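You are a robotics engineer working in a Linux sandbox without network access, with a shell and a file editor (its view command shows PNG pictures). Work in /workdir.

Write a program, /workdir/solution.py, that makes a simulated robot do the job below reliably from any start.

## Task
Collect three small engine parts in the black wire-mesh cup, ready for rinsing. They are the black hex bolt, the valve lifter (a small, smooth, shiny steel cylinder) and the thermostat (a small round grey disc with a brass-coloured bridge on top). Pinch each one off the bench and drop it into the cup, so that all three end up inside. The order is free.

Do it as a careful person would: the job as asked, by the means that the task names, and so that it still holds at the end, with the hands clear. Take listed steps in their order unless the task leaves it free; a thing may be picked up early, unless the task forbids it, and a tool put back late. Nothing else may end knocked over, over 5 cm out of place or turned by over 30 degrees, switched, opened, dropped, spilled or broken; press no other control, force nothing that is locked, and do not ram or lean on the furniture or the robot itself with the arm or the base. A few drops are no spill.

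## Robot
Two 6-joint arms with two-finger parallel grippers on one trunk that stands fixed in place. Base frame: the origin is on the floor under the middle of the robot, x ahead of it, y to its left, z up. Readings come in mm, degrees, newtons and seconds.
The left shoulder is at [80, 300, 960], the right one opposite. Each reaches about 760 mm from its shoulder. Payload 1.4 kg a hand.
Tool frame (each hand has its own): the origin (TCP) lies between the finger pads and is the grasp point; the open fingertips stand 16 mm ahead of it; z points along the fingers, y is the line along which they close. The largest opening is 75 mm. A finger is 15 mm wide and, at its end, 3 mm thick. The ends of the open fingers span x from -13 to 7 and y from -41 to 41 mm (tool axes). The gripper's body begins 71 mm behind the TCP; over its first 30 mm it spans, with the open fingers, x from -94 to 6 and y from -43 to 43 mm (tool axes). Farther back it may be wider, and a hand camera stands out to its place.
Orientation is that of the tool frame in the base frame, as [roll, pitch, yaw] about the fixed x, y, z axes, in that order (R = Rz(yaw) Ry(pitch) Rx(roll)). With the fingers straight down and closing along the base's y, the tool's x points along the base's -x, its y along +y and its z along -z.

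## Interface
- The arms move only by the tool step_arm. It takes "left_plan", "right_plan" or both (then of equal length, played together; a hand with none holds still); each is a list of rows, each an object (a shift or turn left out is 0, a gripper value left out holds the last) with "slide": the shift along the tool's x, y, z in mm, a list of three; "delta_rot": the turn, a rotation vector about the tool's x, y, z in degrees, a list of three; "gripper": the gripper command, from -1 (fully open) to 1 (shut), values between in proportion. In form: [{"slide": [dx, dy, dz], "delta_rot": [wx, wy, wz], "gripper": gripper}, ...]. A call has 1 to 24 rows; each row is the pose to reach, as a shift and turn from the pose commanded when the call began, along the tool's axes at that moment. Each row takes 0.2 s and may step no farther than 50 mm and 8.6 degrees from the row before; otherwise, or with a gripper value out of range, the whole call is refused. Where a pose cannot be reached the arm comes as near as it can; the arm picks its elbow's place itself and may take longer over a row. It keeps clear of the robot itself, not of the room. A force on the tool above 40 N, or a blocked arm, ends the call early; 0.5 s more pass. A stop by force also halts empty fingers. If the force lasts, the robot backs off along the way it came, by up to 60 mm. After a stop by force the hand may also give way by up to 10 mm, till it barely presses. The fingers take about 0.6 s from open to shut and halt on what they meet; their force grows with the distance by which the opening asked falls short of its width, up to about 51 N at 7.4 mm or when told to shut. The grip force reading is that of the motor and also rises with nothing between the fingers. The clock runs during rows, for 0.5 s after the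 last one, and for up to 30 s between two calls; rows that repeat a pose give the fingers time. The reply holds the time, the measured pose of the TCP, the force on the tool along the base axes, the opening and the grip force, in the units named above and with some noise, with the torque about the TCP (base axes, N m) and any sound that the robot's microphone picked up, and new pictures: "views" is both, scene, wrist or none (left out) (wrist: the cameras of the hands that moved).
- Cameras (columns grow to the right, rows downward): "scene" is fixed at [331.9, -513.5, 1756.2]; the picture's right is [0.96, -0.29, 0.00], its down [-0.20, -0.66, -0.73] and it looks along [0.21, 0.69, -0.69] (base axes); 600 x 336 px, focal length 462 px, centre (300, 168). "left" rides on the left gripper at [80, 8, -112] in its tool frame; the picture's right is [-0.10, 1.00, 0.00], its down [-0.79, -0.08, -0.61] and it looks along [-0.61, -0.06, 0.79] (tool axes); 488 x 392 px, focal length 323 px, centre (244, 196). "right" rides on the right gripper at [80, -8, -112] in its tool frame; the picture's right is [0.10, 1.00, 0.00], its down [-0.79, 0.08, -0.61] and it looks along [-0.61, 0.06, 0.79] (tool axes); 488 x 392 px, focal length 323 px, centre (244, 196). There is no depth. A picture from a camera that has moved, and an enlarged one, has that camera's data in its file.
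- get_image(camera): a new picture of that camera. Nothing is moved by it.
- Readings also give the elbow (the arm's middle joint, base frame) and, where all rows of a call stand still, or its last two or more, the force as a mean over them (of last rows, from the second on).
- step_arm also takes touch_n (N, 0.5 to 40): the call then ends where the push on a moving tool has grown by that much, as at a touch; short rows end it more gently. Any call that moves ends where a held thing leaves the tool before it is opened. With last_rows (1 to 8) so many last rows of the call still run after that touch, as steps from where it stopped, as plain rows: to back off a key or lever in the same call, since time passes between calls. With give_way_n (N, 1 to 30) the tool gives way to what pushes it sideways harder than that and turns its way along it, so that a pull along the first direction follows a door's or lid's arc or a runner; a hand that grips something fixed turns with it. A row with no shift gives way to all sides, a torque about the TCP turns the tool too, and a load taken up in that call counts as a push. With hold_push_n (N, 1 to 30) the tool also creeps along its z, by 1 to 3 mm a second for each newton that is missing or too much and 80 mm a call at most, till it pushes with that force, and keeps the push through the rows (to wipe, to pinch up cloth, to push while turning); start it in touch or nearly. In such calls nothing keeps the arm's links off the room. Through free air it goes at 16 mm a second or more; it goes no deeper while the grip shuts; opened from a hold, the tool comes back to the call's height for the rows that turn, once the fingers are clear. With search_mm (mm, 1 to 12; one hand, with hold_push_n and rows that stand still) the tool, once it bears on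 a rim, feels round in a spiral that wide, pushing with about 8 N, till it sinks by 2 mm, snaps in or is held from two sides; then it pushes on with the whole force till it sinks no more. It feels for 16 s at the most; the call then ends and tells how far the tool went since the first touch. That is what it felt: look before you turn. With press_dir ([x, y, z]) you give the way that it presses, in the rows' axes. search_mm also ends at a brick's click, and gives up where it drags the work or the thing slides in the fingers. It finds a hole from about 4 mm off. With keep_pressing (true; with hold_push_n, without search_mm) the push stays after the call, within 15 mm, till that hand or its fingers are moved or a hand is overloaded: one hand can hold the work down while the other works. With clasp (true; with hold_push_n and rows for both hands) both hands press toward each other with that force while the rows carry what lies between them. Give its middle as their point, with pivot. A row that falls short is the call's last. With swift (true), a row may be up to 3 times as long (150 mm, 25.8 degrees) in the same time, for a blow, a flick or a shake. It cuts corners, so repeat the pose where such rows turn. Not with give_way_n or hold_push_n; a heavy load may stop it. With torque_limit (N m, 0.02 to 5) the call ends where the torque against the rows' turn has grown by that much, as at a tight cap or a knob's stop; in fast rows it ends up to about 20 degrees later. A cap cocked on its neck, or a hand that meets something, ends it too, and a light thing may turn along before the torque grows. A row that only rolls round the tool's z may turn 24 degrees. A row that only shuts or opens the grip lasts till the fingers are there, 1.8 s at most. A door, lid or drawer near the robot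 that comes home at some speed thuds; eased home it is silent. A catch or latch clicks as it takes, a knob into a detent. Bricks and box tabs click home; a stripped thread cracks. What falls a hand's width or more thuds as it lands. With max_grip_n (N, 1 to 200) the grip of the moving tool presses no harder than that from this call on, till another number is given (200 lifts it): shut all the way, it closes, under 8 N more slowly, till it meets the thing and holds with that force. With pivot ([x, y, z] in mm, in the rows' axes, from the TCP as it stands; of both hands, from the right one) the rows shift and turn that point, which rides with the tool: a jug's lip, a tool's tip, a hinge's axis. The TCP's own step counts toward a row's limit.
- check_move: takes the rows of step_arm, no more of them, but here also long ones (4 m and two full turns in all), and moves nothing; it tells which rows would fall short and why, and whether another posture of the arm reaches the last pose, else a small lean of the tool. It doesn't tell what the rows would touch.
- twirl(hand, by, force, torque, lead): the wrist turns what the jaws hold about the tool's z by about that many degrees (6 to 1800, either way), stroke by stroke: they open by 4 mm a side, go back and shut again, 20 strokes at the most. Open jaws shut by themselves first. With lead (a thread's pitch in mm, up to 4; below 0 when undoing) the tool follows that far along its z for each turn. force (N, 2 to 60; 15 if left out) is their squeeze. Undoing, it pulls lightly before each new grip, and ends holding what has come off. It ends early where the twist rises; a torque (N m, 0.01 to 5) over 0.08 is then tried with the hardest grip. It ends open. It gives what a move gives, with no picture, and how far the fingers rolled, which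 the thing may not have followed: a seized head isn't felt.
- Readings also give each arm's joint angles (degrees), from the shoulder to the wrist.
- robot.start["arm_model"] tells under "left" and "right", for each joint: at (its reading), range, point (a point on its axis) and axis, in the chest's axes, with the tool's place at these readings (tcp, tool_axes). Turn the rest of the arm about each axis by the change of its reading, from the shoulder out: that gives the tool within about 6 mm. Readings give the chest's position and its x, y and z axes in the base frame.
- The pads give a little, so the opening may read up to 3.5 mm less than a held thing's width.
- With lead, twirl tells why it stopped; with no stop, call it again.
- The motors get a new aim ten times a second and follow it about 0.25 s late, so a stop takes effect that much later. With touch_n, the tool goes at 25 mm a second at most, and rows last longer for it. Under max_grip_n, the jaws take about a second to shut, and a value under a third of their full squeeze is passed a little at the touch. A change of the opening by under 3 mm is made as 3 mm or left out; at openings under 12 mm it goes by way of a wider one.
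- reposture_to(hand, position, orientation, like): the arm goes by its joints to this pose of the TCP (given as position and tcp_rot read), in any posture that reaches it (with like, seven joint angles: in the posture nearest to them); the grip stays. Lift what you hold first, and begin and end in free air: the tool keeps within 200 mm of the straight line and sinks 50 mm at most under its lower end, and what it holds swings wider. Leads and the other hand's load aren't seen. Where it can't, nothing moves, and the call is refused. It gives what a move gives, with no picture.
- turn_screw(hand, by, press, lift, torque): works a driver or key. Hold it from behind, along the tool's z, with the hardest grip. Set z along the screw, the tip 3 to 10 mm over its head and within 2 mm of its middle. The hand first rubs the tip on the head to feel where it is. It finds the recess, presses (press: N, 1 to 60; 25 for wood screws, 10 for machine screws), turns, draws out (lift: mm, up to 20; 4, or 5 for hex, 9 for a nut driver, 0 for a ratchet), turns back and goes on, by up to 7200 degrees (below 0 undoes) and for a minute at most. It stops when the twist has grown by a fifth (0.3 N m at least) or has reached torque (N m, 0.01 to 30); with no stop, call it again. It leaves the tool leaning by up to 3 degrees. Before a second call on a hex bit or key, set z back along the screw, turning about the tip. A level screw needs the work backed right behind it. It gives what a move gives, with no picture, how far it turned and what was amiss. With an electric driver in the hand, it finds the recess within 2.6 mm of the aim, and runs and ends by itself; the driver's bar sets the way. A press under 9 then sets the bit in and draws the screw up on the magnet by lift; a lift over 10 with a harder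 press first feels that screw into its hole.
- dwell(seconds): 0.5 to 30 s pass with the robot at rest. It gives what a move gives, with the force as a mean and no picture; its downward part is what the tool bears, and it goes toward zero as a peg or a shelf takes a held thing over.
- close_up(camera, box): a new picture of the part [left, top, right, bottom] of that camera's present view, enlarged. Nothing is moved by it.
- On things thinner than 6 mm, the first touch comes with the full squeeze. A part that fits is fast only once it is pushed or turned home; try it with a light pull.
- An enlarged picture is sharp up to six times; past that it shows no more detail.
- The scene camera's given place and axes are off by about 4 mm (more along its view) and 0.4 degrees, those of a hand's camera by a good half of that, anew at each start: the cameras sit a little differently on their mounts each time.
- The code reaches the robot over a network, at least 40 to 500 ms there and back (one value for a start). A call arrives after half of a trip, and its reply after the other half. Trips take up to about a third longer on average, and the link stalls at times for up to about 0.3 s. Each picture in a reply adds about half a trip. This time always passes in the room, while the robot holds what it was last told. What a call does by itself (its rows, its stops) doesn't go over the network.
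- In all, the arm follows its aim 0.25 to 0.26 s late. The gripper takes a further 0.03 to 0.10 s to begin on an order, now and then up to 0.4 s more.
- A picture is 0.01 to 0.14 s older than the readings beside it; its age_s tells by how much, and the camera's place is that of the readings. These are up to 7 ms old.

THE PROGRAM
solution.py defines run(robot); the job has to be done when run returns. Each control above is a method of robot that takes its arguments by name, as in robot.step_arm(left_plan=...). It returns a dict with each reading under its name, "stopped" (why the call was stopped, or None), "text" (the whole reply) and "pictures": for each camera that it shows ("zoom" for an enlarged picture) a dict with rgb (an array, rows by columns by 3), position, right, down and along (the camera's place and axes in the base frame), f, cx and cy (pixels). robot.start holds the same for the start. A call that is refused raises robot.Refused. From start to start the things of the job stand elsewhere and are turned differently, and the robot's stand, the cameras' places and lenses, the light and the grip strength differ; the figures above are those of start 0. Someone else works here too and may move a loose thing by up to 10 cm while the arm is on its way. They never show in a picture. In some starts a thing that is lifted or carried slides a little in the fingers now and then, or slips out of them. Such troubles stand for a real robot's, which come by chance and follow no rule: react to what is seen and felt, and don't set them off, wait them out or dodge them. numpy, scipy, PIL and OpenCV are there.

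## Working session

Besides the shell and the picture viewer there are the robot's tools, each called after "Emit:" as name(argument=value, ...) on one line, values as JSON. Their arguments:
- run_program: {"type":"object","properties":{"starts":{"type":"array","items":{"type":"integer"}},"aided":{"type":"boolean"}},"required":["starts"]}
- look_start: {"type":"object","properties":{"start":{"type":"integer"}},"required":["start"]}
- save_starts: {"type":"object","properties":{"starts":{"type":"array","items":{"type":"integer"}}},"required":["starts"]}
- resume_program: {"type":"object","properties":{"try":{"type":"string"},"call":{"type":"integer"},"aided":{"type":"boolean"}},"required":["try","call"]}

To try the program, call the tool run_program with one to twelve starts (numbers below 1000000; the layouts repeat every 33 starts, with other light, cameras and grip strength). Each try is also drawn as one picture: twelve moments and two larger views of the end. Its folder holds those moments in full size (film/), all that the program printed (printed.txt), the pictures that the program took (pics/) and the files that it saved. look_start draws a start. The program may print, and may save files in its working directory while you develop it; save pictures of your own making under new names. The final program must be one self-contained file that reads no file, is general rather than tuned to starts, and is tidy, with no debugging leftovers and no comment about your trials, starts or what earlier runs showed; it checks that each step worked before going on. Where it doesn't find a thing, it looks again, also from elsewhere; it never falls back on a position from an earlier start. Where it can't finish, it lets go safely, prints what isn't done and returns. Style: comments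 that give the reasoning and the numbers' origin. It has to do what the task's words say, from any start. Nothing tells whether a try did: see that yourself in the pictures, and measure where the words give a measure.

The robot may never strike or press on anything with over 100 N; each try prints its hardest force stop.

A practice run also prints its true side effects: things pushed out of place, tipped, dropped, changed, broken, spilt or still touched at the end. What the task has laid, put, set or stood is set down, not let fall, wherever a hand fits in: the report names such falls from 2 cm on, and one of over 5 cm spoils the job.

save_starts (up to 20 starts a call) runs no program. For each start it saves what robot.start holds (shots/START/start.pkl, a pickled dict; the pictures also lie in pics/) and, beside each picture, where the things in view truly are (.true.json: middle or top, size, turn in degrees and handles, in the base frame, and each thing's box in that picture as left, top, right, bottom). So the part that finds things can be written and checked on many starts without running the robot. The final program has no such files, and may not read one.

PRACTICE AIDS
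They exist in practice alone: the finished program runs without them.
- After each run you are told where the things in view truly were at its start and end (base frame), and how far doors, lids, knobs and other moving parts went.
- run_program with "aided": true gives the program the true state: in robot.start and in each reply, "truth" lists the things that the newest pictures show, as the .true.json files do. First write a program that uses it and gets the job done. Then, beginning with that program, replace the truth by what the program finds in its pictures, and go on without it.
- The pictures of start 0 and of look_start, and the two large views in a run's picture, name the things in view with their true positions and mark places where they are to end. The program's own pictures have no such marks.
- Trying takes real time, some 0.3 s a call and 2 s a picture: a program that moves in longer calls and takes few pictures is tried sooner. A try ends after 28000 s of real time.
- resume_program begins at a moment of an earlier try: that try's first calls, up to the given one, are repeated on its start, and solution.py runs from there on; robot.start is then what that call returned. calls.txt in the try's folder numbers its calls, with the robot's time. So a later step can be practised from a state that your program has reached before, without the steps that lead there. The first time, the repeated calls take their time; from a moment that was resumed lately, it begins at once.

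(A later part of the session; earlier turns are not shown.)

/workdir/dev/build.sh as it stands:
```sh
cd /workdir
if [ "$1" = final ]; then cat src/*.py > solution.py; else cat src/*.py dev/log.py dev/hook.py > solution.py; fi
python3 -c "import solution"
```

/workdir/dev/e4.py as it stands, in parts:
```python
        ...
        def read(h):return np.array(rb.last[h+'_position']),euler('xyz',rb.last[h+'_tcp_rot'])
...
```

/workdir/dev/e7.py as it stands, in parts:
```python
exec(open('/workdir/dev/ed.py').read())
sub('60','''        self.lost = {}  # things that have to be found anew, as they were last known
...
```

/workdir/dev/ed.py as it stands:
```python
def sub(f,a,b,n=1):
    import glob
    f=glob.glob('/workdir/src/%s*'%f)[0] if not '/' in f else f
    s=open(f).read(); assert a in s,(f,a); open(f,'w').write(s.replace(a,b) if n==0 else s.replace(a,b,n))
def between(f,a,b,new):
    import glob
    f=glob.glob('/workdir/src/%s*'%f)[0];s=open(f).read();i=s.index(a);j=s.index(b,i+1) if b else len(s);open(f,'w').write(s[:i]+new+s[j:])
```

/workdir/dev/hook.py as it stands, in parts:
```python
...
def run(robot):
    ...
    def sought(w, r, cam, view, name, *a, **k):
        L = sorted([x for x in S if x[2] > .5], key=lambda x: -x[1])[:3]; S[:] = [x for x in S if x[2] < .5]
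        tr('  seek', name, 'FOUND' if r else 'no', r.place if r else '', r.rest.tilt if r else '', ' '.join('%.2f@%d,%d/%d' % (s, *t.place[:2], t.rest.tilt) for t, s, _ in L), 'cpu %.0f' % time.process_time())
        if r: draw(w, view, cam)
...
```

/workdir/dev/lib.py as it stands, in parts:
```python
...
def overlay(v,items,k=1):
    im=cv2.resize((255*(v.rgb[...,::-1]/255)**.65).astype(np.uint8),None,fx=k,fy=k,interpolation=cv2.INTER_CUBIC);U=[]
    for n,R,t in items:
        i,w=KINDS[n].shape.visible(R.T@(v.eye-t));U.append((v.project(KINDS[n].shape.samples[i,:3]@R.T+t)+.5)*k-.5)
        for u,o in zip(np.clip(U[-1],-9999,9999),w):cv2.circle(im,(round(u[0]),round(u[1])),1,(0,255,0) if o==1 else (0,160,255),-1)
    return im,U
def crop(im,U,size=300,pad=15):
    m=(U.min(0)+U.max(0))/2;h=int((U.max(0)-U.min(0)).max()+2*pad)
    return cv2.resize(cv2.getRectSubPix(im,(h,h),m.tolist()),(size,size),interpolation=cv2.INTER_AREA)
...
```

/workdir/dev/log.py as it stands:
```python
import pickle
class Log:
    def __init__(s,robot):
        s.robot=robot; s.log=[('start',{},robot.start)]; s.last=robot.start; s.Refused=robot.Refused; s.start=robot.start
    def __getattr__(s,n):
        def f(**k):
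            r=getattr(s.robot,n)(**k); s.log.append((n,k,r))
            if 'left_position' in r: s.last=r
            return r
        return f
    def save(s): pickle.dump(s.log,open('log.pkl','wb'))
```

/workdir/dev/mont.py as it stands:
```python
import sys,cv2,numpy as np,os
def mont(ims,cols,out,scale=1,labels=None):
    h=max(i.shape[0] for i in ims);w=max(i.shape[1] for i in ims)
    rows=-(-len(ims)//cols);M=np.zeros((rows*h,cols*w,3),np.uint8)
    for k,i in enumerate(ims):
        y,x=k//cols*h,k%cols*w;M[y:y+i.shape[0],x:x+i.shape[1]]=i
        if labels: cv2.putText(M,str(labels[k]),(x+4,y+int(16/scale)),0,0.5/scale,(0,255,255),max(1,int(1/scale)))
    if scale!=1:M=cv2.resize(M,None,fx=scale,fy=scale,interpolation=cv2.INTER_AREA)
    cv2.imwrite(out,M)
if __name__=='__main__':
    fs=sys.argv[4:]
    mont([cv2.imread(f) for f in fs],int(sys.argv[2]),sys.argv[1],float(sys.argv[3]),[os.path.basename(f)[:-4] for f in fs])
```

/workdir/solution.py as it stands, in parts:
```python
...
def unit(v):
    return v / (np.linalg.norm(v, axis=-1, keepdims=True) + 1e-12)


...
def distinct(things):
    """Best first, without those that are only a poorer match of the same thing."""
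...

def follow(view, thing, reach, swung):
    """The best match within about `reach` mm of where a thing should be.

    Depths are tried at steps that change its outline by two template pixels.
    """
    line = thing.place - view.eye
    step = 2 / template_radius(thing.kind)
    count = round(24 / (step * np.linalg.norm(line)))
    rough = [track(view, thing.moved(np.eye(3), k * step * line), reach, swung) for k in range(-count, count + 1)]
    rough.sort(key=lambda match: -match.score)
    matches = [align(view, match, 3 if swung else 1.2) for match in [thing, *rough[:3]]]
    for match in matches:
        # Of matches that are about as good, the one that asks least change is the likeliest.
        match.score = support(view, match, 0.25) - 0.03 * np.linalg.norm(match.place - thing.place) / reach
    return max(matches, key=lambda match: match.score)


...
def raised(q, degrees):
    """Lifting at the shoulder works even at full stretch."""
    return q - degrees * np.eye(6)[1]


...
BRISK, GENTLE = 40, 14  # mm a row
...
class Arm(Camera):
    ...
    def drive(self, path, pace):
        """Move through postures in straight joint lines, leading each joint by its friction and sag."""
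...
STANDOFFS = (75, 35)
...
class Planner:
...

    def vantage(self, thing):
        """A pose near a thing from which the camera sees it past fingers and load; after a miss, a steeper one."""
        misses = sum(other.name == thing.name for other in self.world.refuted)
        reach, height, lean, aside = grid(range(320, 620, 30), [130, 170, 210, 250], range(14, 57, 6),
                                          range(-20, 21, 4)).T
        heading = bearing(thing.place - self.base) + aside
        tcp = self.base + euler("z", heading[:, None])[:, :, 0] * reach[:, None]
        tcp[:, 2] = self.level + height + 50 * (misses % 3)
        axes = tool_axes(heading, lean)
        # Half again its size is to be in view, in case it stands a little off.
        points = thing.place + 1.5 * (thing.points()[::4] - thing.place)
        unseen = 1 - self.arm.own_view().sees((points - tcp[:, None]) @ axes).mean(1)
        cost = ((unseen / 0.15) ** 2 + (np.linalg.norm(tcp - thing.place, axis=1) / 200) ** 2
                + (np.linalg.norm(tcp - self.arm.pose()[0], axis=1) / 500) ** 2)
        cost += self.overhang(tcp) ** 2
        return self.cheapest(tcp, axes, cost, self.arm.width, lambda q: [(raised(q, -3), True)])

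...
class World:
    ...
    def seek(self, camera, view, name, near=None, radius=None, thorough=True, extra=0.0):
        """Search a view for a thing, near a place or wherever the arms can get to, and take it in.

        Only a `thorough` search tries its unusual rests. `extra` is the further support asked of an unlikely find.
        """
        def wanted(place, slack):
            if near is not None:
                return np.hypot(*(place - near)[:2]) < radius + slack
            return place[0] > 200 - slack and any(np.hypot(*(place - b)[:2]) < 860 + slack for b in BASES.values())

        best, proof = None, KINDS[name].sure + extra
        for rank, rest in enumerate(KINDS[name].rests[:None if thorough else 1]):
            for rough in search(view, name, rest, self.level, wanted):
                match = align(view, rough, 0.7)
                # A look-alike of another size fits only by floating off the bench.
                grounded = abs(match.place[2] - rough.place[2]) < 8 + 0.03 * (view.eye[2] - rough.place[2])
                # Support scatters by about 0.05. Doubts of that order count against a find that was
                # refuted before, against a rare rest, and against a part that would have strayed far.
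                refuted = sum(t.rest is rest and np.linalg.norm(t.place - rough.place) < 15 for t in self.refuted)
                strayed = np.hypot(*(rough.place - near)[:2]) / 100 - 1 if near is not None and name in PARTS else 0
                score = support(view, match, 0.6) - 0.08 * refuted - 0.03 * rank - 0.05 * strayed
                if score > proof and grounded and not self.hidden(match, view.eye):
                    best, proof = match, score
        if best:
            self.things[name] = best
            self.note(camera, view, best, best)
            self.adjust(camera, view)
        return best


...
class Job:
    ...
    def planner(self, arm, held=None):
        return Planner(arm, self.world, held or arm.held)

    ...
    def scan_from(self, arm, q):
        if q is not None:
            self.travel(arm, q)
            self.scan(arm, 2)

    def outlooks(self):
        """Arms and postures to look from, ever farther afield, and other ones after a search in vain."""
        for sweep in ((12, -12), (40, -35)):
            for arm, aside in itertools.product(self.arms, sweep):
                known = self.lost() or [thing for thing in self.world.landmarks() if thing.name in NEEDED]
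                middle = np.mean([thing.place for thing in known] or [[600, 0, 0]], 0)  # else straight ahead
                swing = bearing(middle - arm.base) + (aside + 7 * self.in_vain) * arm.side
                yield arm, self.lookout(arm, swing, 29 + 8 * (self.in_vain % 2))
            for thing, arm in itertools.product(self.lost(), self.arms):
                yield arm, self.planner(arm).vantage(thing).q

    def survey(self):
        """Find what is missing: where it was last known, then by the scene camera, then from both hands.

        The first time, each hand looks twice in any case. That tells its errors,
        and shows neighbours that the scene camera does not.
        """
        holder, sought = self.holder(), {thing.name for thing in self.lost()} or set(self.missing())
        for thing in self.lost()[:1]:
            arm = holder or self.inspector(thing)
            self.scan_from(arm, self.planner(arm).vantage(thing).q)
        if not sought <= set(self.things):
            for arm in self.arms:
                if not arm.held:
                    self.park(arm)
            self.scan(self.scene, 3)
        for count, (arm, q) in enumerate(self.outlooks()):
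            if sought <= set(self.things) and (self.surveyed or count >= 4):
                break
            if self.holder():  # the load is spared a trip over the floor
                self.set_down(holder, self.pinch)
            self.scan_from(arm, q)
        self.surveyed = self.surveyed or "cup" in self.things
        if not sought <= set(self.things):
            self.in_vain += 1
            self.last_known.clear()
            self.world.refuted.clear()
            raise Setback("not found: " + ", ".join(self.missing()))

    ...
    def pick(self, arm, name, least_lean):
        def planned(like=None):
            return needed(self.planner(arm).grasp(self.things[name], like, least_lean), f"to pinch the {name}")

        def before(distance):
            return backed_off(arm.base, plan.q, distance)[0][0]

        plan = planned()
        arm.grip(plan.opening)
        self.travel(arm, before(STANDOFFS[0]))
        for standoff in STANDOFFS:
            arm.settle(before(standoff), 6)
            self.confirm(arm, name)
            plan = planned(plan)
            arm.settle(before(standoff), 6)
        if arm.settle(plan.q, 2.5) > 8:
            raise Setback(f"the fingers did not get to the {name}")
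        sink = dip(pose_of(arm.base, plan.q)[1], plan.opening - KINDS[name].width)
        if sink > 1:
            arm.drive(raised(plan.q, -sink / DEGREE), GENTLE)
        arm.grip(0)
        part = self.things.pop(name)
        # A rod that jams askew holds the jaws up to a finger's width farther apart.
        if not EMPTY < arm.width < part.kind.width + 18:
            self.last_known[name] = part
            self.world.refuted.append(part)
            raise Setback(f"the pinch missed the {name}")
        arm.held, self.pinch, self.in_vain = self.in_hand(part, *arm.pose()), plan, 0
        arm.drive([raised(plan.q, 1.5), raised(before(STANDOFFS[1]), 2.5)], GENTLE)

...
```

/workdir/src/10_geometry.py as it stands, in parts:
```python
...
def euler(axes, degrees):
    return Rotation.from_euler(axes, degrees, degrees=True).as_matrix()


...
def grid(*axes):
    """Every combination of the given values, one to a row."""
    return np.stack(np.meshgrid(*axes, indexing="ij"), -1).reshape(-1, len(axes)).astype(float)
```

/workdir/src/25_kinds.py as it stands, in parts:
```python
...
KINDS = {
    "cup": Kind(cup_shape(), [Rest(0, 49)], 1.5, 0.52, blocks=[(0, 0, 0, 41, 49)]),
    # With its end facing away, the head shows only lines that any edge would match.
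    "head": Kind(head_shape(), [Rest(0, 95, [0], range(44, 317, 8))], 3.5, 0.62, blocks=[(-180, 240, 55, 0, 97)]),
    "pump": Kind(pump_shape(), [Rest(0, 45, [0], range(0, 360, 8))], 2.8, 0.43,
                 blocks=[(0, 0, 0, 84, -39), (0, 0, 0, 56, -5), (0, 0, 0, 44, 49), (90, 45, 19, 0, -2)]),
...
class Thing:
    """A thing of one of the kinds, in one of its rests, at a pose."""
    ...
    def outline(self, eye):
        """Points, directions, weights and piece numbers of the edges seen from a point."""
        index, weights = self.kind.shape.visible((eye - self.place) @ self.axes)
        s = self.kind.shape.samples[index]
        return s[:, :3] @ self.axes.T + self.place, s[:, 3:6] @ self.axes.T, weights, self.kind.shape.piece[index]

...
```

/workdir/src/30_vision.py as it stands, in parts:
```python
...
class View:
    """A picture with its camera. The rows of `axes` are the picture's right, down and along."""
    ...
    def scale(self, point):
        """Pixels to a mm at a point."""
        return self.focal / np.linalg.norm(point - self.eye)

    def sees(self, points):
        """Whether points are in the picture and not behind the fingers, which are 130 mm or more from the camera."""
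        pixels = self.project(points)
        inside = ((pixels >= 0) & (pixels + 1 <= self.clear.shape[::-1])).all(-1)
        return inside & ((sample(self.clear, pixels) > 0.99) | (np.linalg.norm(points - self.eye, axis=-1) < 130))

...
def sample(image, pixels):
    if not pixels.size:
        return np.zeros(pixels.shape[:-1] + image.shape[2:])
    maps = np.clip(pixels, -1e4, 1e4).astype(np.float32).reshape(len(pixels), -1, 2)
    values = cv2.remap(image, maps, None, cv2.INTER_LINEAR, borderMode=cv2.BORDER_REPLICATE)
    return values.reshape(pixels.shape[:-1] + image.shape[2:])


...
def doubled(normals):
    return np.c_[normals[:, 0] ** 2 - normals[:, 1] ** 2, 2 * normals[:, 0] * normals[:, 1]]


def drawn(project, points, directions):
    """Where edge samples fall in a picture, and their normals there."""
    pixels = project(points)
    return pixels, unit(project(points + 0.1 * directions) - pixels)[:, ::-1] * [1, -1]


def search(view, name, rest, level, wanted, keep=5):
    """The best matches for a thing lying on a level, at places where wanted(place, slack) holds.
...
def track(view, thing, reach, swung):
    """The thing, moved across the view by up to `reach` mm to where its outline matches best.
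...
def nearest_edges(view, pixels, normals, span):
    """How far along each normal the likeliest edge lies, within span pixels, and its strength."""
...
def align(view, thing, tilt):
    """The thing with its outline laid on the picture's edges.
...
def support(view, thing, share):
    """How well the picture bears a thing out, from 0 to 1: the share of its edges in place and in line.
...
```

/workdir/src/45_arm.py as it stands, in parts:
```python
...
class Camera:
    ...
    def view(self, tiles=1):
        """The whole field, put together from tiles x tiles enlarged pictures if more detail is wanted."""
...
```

View /workdir/dev/a.png

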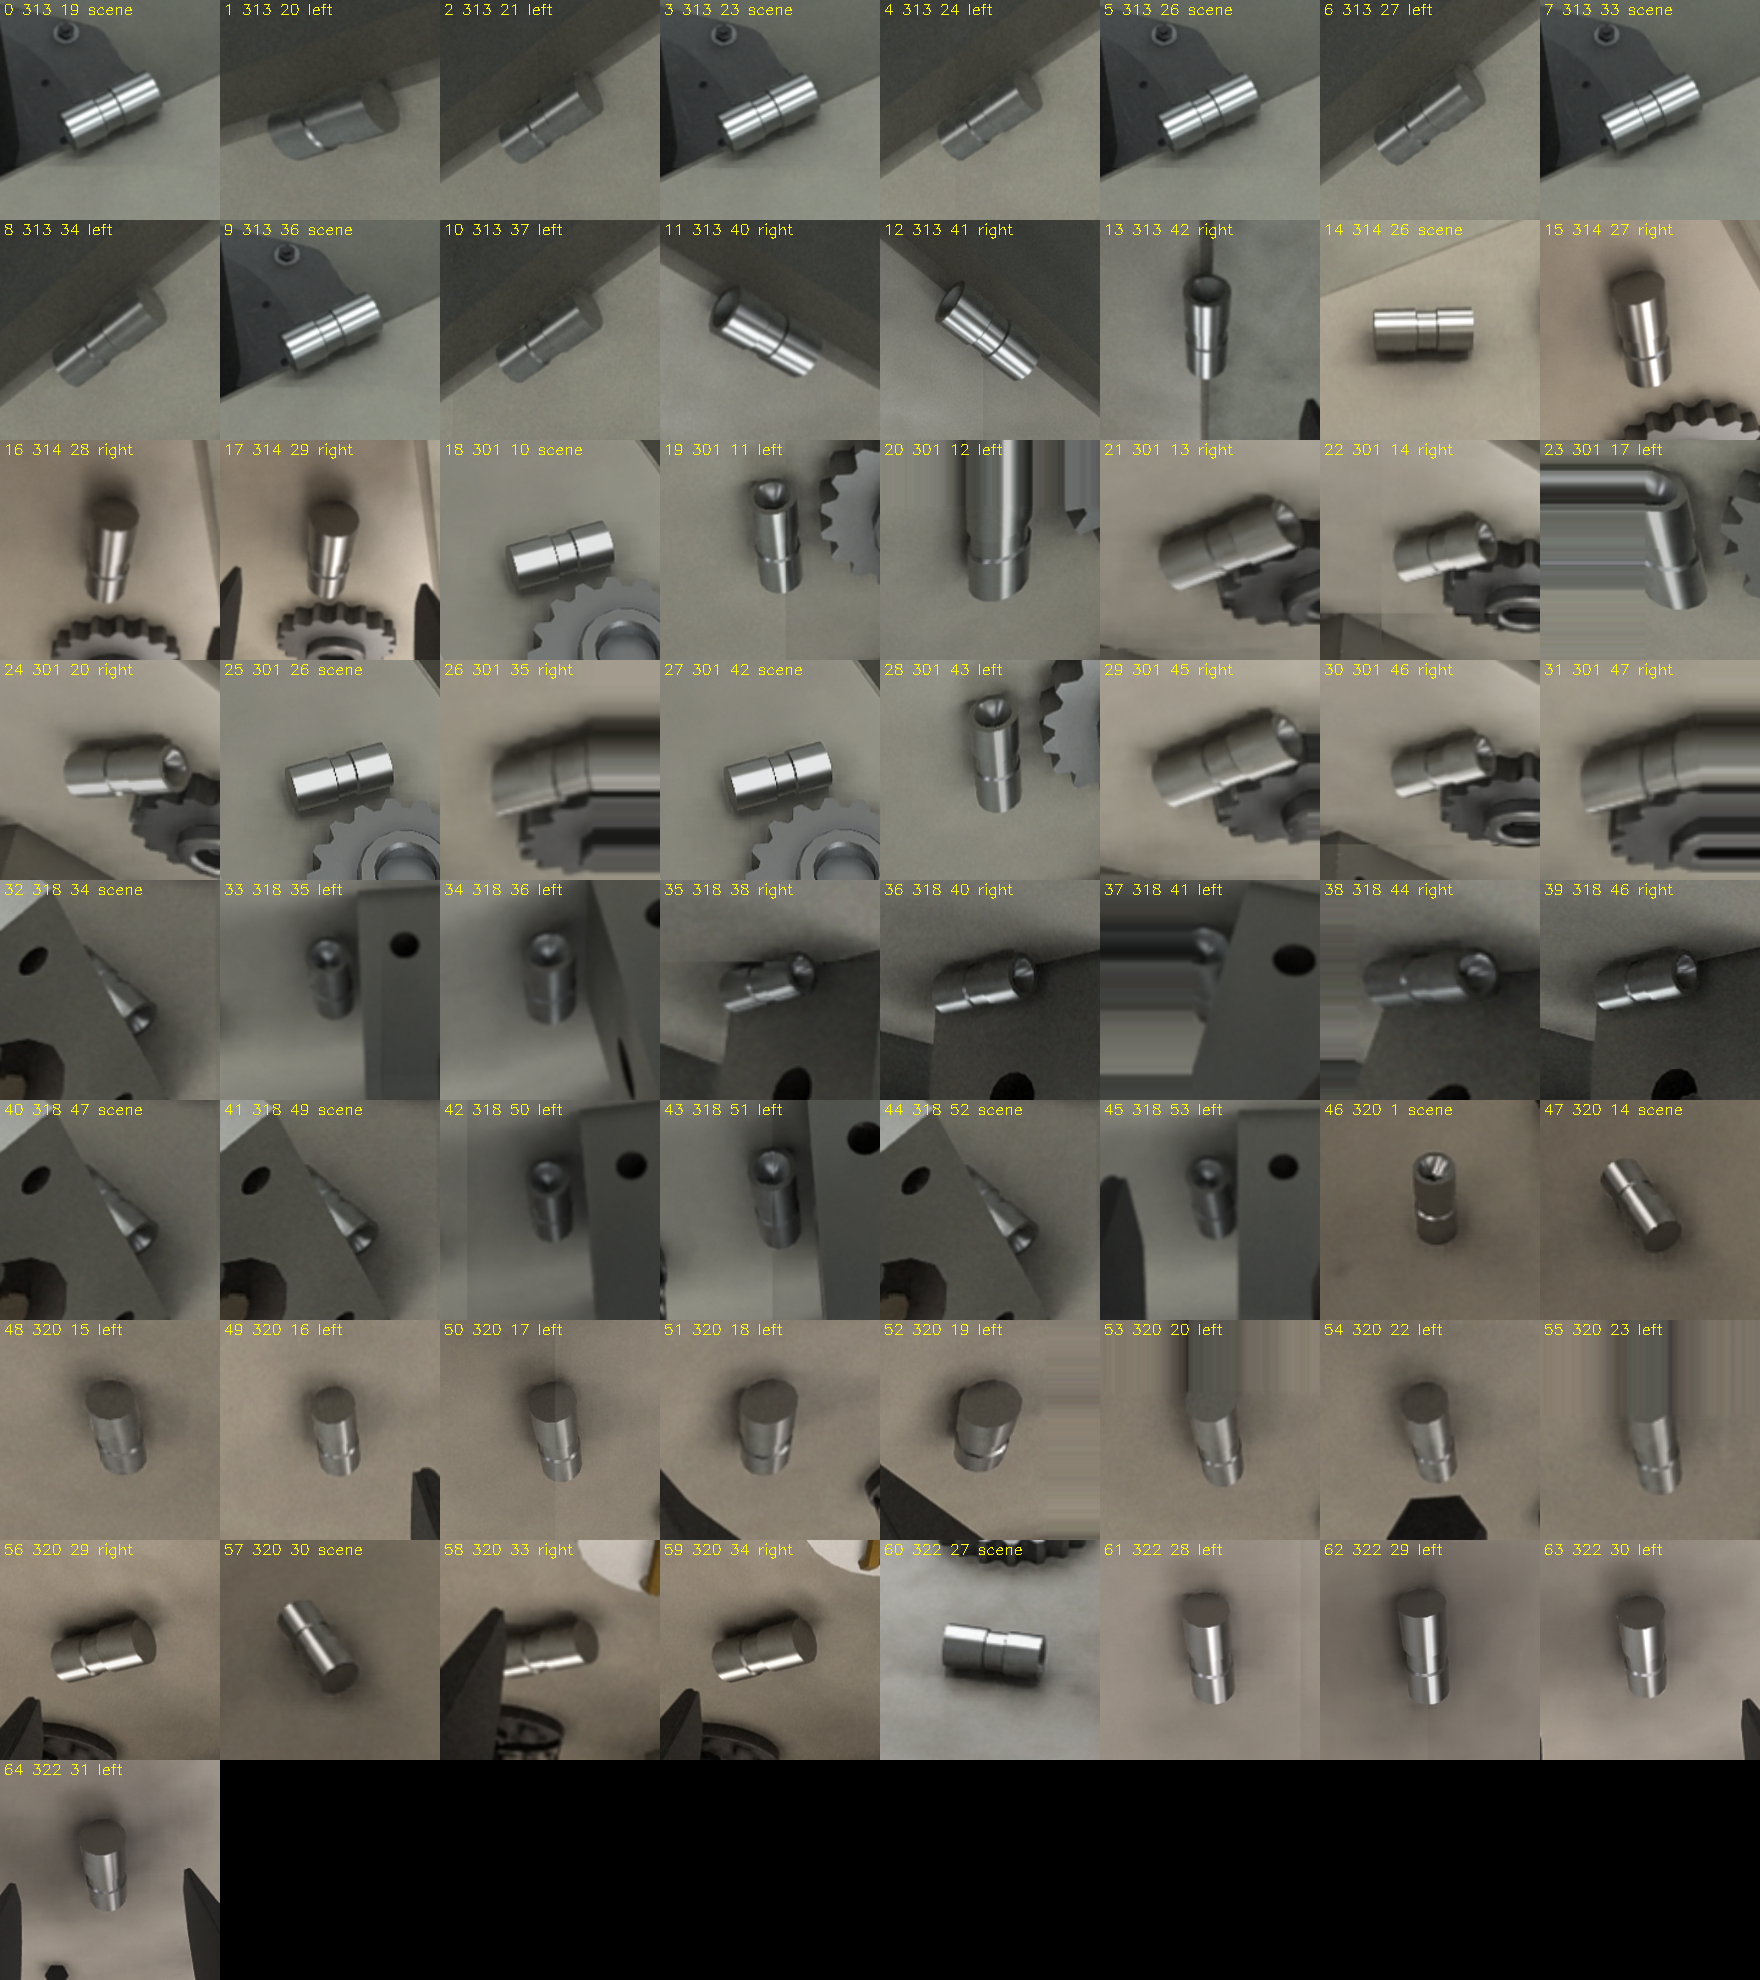

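```bash
cd /workdir && cat > dev/t37.py <<'E'
exec(open('/workdir/dev/lib.py').read())
D=pickle.load(open('dev/lying.pkl','rb'));rest=KINDS['lifter'].rests[1];ims=[];G={}
for k in [0,1,2,3,4,6,8,11,12,14,15,18,19,21,22,24,25,28,29,30,33,34,36,39,43,47,48,50,56,59,60,61]:
    d,n,c,pic,cl,p,lvl,yaw=D[k];v=View(pic);v.clear=cl.astype(np.float32)
    M=[]
    for h in range(0,360,10):
        M.append(track(v,Thing('lifter',rest,np.r_[p[:2],lvl+10.5],euler('zyz',[0,90,h])),14,False))
    M.sort(key=lambda m:-m.score);A=[align(v,m,.7) for m in M[:10]];S=[support(v,a,.6) for a in A];b=int(np.argmax(S))
    R=search(v,'lifter',rest,lvl,lambda q,s:np.hypot(*(q-p)[:2])<250+s,keep=40)
    rk=[i for i,r in enumerate(R) if np.linalg.norm(r.place-M[b].place)<10]
    print(k,c,'tmpl %.2f'%M[0].score,'sup first %.2f best %.2f (#%d)'%(S[0],S[b],b),'dz %.0f'%(A[b].place[2]-lvl-10.5),'rank',rk[:1],'top %.2f'%R[0].score,'sup %.2f'%support(v,align(v,R[rk[0]],.7),.6) if rk else '',flush=True)
    G[k]=A[b].place,A[b].axes
    im,U=overlay(v,[('lifter',A[b].axes,A[b].place)],2);ims.append(crop(im,U[0],240))
pickle.dump(G,open('dev/lying_true.pkl','wb'))
cv2.imwrite('dev/a.png',np.vstack([np.hstack(ims[k:k+8]) for k in range(0,len(ims),8)]))
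E
python3 dev/t37.py
```

```text
0 scene tmpl 0.52 sup first 0.37 best 0.50 (#3) dz -28 rank [0] top 0.51 sup 0.36
1 left tmpl 0.53 sup first 0.52 best 0.67 (#1) dz -1 rank [0] top 0.59 sup 0.52
2 left tmpl 0.48 sup first 0.51 best 0.68 (#1) dz -0 rank [6] top 0.55 sup 0.50
3 scene tmpl 0.52 sup first 0.36 best 0.53 (#1) dz -2 rank [0] top 0.52 sup 0.33
4 left tmpl 0.45 sup first 0.70 best 0.70 (#3) dz -1 rank [10] top 0.57 sup 0.46
6 left tmpl 0.47 sup first 0.50 best 0.73 (#4) dz 0 rank [3] top 0.46 sup 0.51
8 left tmpl 0.43 sup first 0.42 best 0.73 (#4) dz 1 rank [2] top 0.55 sup 0.42
11 right tmpl 0.53 sup first 0.36 best 0.73 (#1) dz -1 rank [1] top 0.61 sup 0.73
12 right tmpl 0.49 sup first 0.74 best 0.74 (#1) dz 0 rank [1] top 0.52 sup 0.73
14 scene tmpl 0.51 sup first 0.57 best 0.62 (#7) dz -4 rank [0] top 0.50 sup 0.49
15 right tmpl 0.59 sup first 0.53 best 0.65 (#1) dz -1 rank [0] top 0.65 sup 0.72
18 scene tmpl 0.58 sup first 0.42 best 0.83 (#4) dz -2 rank [0] top 0.63 sup 0.48
19 left tmpl 0.59 sup first 0.31 best 0.51 (#1) dz -0 rank [0] top 0.59 sup 0.35
21 right tmpl 0.53 sup first 0.36 best 0.46 (#1) dz 5 rank [0] top 0.51 sup 0.40
22 right tmpl 0.55 sup first 0.56 best 0.56 (#3) dz 2 rank [1] top 0.59 sup 0.57
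24 right tmpl 0.51 sup first 0.27 best 0.57 (#4) dz 2 rank [0] top 0.56 sup 0.47
25 scene tmpl 0.54 sup first 0.47 best 0.82 (#1) dz -1 rank [0] top 0.64 sup 0.42
28 left tmpl 0.58 sup first 0.45 best 0.45 (#0) dz 1 rank [0] top 0.57 sup 0.74
29 right tmpl 0.54 sup first 0.40 best 0.51 (#4) dz -4 rank [0] top 0.49 sup 0.44
30 right tmpl 0.55 sup first 0.54 best 0.54 (#0) dz -3 rank [0] top 0.54 sup 0.30
33 left tmpl 0.65 sup first 0.62 best 0.62 (#0) dz -2 rank [0] top 0.60 sup 0.44
34 left tmpl 0.65 sup first 0.59 best 0.59 (#0) dz -2 rank [0] top 0.58 sup 0.54
36 right tmpl 0.52 sup first 0.30 best 0.51 (#1) dz 3 rank [1] top 0.55 sup 0.53
39 right tmpl 0.55 sup first 0.30 best 0.50 (#9) dz -0 rank [] top 0.53 
43 left tmpl 0.68 sup first 0.75 best 0.75 (#0) dz -1 rank [0] top 0.63 sup 0.69
47 scene tmpl 0.53 sup first 0.35 best 0.60 (#4) dz -3 rank [0] top 0.60 sup 0.47
48 left tmpl 0.54 sup first 0.53 best 0.65 (#2) dz -2 rank [1] top 0.61 sup 0.70
50 left tmpl 0.56 sup first 0.78 best 0.78 (#0) dz -0 rank [0] top 0.59 sup 0.82
56 right tmpl 0.55 sup first 0.58 best 0.82 (#1) dz 2 rank [0] top 0.57 sup 0.58
59 right tmpl 0.55 sup first 0.55 best 0.80 (#2) dz 1 rank [0] top 0.59 sup 0.81
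60 scene tmpl 0.59 sup first 0.53 best 0.55 (#7) dz -16 rank [] top 0.63 
61 left tmpl 0.62 sup first 0.59 best 0.59 (#0) dz -2 rank [1] top 0.61 sup 0.64
```

View /workdir/dev/a.png

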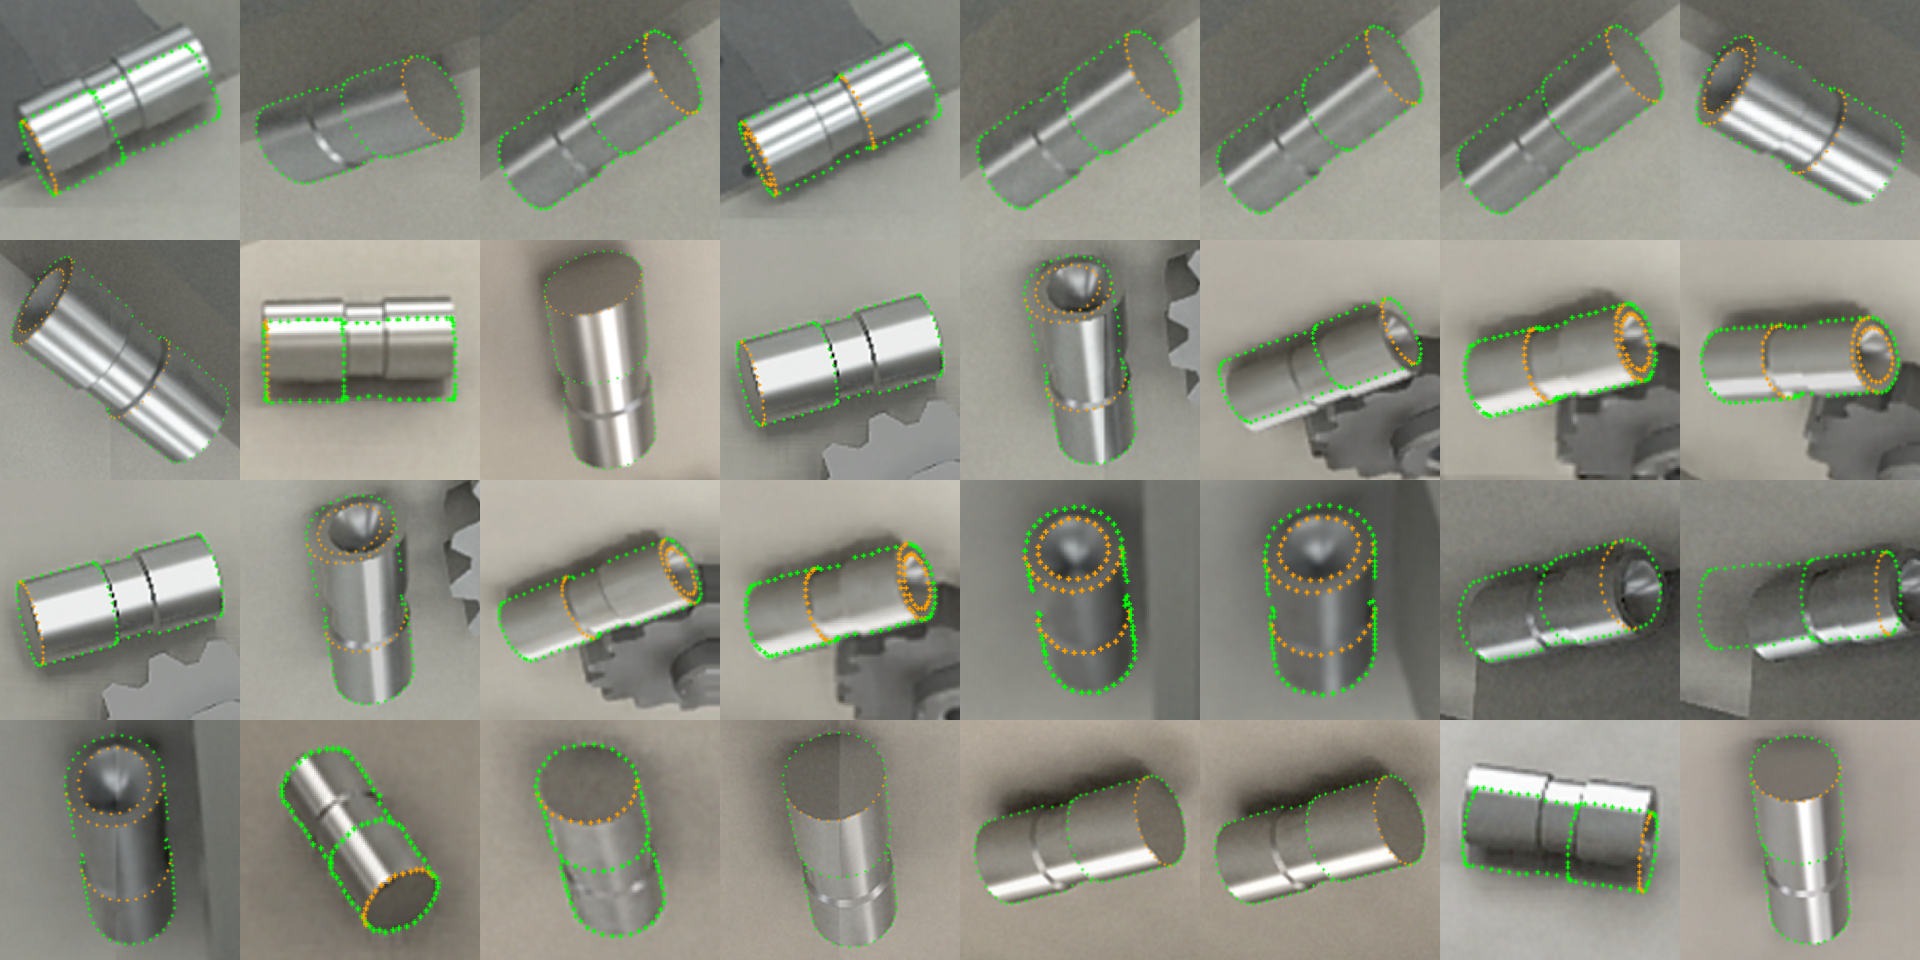

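```bash
cd /workdir && cat > dev/t38.py <<'E'
exec(open('/workdir/dev/lib.py').read())
import os
D=pickle.load(open('dev/lying.pkl','rb'));rest=KINDS['lifter'].rests[1];G=pickle.load(open('dev/lying_true.pkl','rb'))
def support2(view, thing, share):
    points, directions, weights, pieces = thing.outline(view.eye)
    pixels, normals = drawn(view.project, points, directions)
    offsets, strength = nearest_edges(view, pixels, normals, 3)
    in_line = (sample(view.edges, pixels) * doubled(normals)).sum(1)
    slack = np.hypot(0.8, 0.4 * thing.kind.pixel * view.scale(thing.place))
    shown = weights * view.sees(points)
    found = shown * ((abs(offsets) < slack) & (strength > 0.1) & (in_line > 0.25))
    whole = found.sum() / max(shown.sum(), share * weights.sum(), 20)
    by_piece = (np.bincount(pieces, found) + 3 * whole) / (np.bincount(pieces, shown) + 3)
    cross=(doubled(normals)@doubled(normals).sum(0)<0).astype(int)
    by_dir = (np.bincount(cross, found) + 3 * whole) / (np.bincount(cross, shown) + 3)
    return (2 * whole + min(by_piece.min(initial=whole),by_dir.min(initial=whole))) / 3
def polish(v,r,N,sup):
    rng=np.random.default_rng(0);best=align(v,r,.7);best.score=sup(v,best,.6)
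    for k in range(N):
        b=r if k<N//2 else best
        line=b.place-v.eye;place=v.eye+line*(r.place[2]-v.eye[2])/line[2]
        m=align(v,Thing(b.name,b.rest,place+np.r_[rng.normal(0,2.5,2),0],euler('z',rng.normal(0,5)+180*(k%2))@b.axes),.7);m.score=sup(v,m,.6)
        if m.score>best.score and abs(m.place[2]-r.place[2])<8+.03*(v.eye[2]-r.place[2]):best=m
    return best
C=pickle.load(open('dev/lying_c.pkl','rb')) if os.path.exists('dev/lying_c.pkl') else {}
A=[]
for k in G:
    d,n,c,pic,cl,p,lvl,yaw=D[k];v=View(pic);v.clear=cl.astype(np.float32)
    if k not in C:C[k]=[(r.place,r.axes) for r in search(v,'lifter',rest,lvl,lambda q,s:np.hypot(*(q-p)[:2])<250+s,keep=5)]
    R=[Thing('lifter',rest,*x) for x in C[k]];tr=np.array([np.linalg.norm(r.place-p)<18 for r in R]);row=[];t0=time.time()
    for N,sup in((0,support),(12,support),(12,support2),(24,support2)):
        s=np.array([polish(v,r,N,sup).score for r in R]);row+=[s[tr].max(initial=0),s[~tr].max(initial=0)]
    A.append(row);print(k,c,' '.join('%.2f'%x for x in row),'%.1fs'%(time.time()-t0),flush=True)
pickle.dump(C,open('dev/lying_c.pkl','wb'))
A=np.array(A);print((A>.5).sum(0),(A>.55).sum(0),(A>.6).sum(0))
E
OMP_NUM_THREADS=1 python3 dev/t38.py
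```

```text
0 scene 0.36 0.34 0.51 0.46 0.51 0.46 0.51 0.46 2.5s
1 left 0.52 0.48 0.71 0.48 0.70 0.48 0.70 0.48 2.4s
2 left 0.00 0.59 0.00 0.59 0.00 0.51 0.00 0.52 2.3s
3 scene 0.33 0.34 0.54 0.38 0.50 0.36 0.50 0.37 2.3s
4 left 0.00 0.55 0.00 0.55 0.00 0.54 0.00 0.54 2.3s
6 left 0.51 0.50 0.75 0.56 0.74 0.45 0.76 0.47 2.3s
8 left 0.42 0.64 0.70 0.64 0.70 0.64 0.75 0.67 2.3s
11 right 0.73 0.39 0.73 0.47 0.73 0.44 0.73 0.44 2.3s
12 right 0.73 0.40 0.76 0.53 0.76 0.51 0.74 0.51 2.4s
14 scene 0.49 0.36 0.56 0.36 0.56 0.36 0.57 0.39 2.3s
15 right 0.72 0.33 0.75 0.40 0.74 0.40 0.73 0.40 2.5s
18 scene 0.48 0.42 0.48 0.52 0.48 0.49 0.58 0.49 2.4s
19 left 0.35 0.42 0.42 0.47 0.42 0.42 0.77 0.42 2.5s
21 right 0.40 0.43 0.50 0.45 0.46 0.45 0.48 0.45 2.4s
22 right 0.57 0.39 0.58 0.54 0.58 0.49 0.61 0.42 2.3s
24 right 0.47 0.34 0.58 0.35 0.58 0.35 0.58 0.33 2.3s
25 scene 0.42 0.43 0.46 0.52 0.45 0.49 0.45 0.48 2.2s
28 left 0.74 0.41 0.74 0.47 0.74 0.47 0.74 0.49 2.3s
29 right 0.44 0.36 0.48 0.36 0.46 0.33 0.48 0.32 2.3s
30 right 0.30 0.38 0.50 0.47 0.42 0.46 0.55 0.45 2.2s
33 left 0.44 0.41 0.63 0.45 0.63 0.45 0.63 0.44 2.2s
34 left 0.54 0.39 0.59 0.44 0.59 0.42 0.59 0.42 2.0s
36 right 0.53 0.49 0.56 0.51 0.53 0.48 0.53 0.54 2.2s
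39 right 0.48 0.38 0.54 0.43 0.52 0.42 0.53 0.48 2.0s
43 left 0.69 0.42 0.75 0.45 0.75 0.45 0.73 0.48 2.2s
47 scene 0.47 0.46 0.66 0.54 0.66 0.49 0.61 0.49 2.3s
48 left 0.70 0.40 0.70 0.44 0.70 0.44 0.72 0.51 2.3s
50 left 0.82 0.42 0.82 0.44 0.82 0.44 0.82 0.50 2.3s
56 right 0.58 0.45 0.85 0.54 0.85 0.43 0.84 0.52 2.4s
59 right 0.81 0.46 0.81 0.47 0.81 0.47 0.82 0.44 2.3s
60 scene 0.47 0.29 0.51 0.37 0.51 0.40 0.51 0.44 2.3s
61 left 0.64 0.46 0.65 0.60 0.64 0.60 0.66 0.60 2.3s
[15  3 25 12 24  5 26  9] [11  2 20  5 19  2 22  2] [ 9  1 15  1 15  1 17  1]
```

```bash
cd /workdir && python3 - <<'E'
s=open('dev/t38.py').read()
i=s.index('def polish');j=s.index('C=pickle')
s=s[:i]+'''def polish(v,r,N,sup):
    best=None
    for a,l,h in N:
        m=align(v,Thing(r.name,r.rest,r.place+a*r.axes[:,1]+l*r.axes[:,2],euler('z',h)@r.axes),.7);m.score=sup(v,m,.6)*(abs(m.place[2]-r.place[2])<8+.03*(v.eye[2]-r.place[2]))
        if best is None or m.score>best.score:best=m
    return best
'''+s[j:]
s=s.replace('((0,support),(12,support),(12,support2),(24,support2))','((grid([-4,0,4],[0],[0,180]),support2),(grid([-6,-3,0,3,6],[0],[0,180]),support2),(grid([-6,-3,0,3,6],[0],[-10,0,10,170,180,190]),support2),(grid([-6,-3,0,3,6],[0],[-10,0,10,170,180,190]),support))')
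open('dev/t39.py','w').write(s)
E
OMP_NUM_THREADS=1 python3 dev/t39.py
```

```text
0 scene 0.45 0.39 0.43 0.43 0.48 0.43 0.49 0.44 3.3s
1 left 0.70 0.48 0.70 0.51 0.70 0.51 0.71 0.52 3.2s
2 left 0.00 0.52 0.00 0.47 0.00 0.53 0.00 0.59 3.2s
3 scene 0.45 0.33 0.48 0.34 0.51 0.37 0.51 0.41 3.2s
4 left 0.00 0.48 0.00 0.51 0.00 0.51 0.00 0.55 3.2s
6 left 0.72 0.45 0.72 0.45 0.72 0.49 0.74 0.59 3.3s
8 left 0.69 0.64 0.70 0.64 0.76 0.66 0.76 0.66 3.3s
11 right 0.72 0.41 0.72 0.45 0.76 0.48 0.76 0.52 3.2s
12 right 0.73 0.44 0.73 0.45 0.73 0.47 0.73 0.47 3.3s
14 scene 0.53 0.36 0.54 0.38 0.56 0.40 0.61 0.40 3.1s
15 right 0.71 0.41 0.71 0.38 0.71 0.43 0.72 0.44 3.3s
18 scene 0.83 0.48 0.84 0.48 0.84 0.48 0.84 0.52 3.1s
19 left 0.70 0.41 0.70 0.43 0.73 0.43 0.73 0.44 3.2s
21 right 0.48 0.45 0.56 0.43 0.56 0.46 0.56 0.47 3.3s
22 right 0.59 0.39 0.59 0.39 0.59 0.42 0.59 0.46 3.3s
24 right 0.51 0.32 0.53 0.32 0.58 0.34 0.58 0.34 3.2s
25 scene 0.83 0.50 0.84 0.50 0.84 0.50 0.84 0.52 3.4s
28 left 0.74 0.50 0.74 0.48 0.74 0.48 0.74 0.48 3.3s
29 right 0.45 0.32 0.46 0.32 0.47 0.32 0.48 0.36 3.2s
30 right 0.36 0.46 0.60 0.47 0.60 0.47 0.60 0.52 3.1s
33 left 0.44 0.43 0.48 0.43 0.49 0.43 0.49 0.44 3.1s
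34 left 0.56 0.38 0.54 0.38 0.54 0.46 0.57 0.46 2.7s
36 right 0.53 0.46 0.53 0.47 0.53 0.50 0.58 0.50 3.3s
39 right 0.51 0.43 0.51 0.46 0.54 0.46 0.55 0.50 3.3s
43 left 0.72 0.42 0.72 0.42 0.75 0.42 0.75 0.42 3.5s
47 scene 0.61 0.49 0.61 0.49 0.66 0.51 0.66 0.54 3.3s
48 left 0.70 0.40 0.70 0.40 0.70 0.40 0.70 0.43 3.3s
50 left 0.81 0.44 0.81 0.43 0.81 0.48 0.82 0.48 3.3s
56 right 0.82 0.42 0.83 0.51 0.87 0.51 0.87 0.51 3.4s
59 right 0.81 0.43 0.81 0.43 0.81 0.43 0.81 0.46 3.3s
60 scene 0.47 0.33 0.50 0.35 0.52 0.42 0.55 0.42 3.2s
61 left 0.63 0.60 0.66 0.60 0.68 0.60 0.72 0.60 3.3s
[23  3 25  5 27  7 27 12] [19  2 20  2 22  2 25  5] [17  2 17  2 17  2 18  2]
```

```bash
cd /workdir && cat > dev/e8.py <<'E'
exec(open('/workdir/dev/ed.py').read())
sub('30','def follow(view','''def refine(view, rough):
    """The best alignment of a match from the search, with its support.

    A lying lifter is tried aside and end for end as well: its stripes of light pass for its sides.
    """
    matches = []
    for aside, heading in grid(range(-6, 7, 3), [0, 180]) if rough.rest.tilt == 90 else [(0, 0)]:
        start = Thing(rough.name, rough.rest, rough.place + aside * rough.axes[:, 1], euler("z", heading) @ rough.axes)
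        match = align(view, start, 0.7)
        # A look-alike of another size fits only by floating off the bench.
        if abs(match.place[2] - rough.place[2]) < 8 + 0.03 * (view.eye[2] - rough.place[2]):
            match.score = support(view, match, 0.6)
        matches.append(match)
    return max(matches, key=lambda match: match.score)


def follow(view''')
between('55','                match = align(view, rough, 0.7)','                # Support scatters','                match = refine(view, rough)\n')
sub('55','score = support(view, match, 0.6) -','score = match.score -')
sub('55',' and grounded','')
sub('50','def vantage(self, thing):','def vantage(self, thing, margin=0):')
sub('50','''        # Half again its size is to be in view, in case it stands a little off.
        points = thing.place + 1.5 * (thing.points()[::4] - thing.place)
''','''        # Half again its size is to be in view, in case it stands a little off, and `margin` mm of bench around that.
        spokes = thing.points()[::4] - thing.place
        points = thing.place + 1.5 * spokes + margin * unit(spokes * [1, 1, 0])
''')
sub('60','yield arm, self.planner(arm).vantage(thing).q','yield arm, self.planner(arm).vantage(thing, 40).q')
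sub('60','self.scan_from(arm, self.planner(arm).vantage(thing).q)','self.scan_from(arm, self.planner(arm).vantage(thing, 80).q)')
sub('60','arm.drive([raised(plan.q, 1.5), raised(before(STANDOFFS[1]), 2.5)], GENTLE)','arm.drive(raised(plan.q, 3), GENTLE)')
sub('/workdir/dev/hook.py',"L = sorted([x for x in S if x[2] > .5], key=lambda x: -x[1])[:3]","L = [(t, t.score, 0) for t in distinct([x[0] for x in S if x[2] > .5])[:3]]")
E
python3 dev/e8.py && sh dev/build.sh; cat dev/fault.py >> solution.py; echo "FAULTS={'bolt':['low',''],'lifter':['low','high'],'thermostat':['low','high'],'cup':['']}" >> solution.py; python3 -c "import solution"
```

```text
(no output)
```

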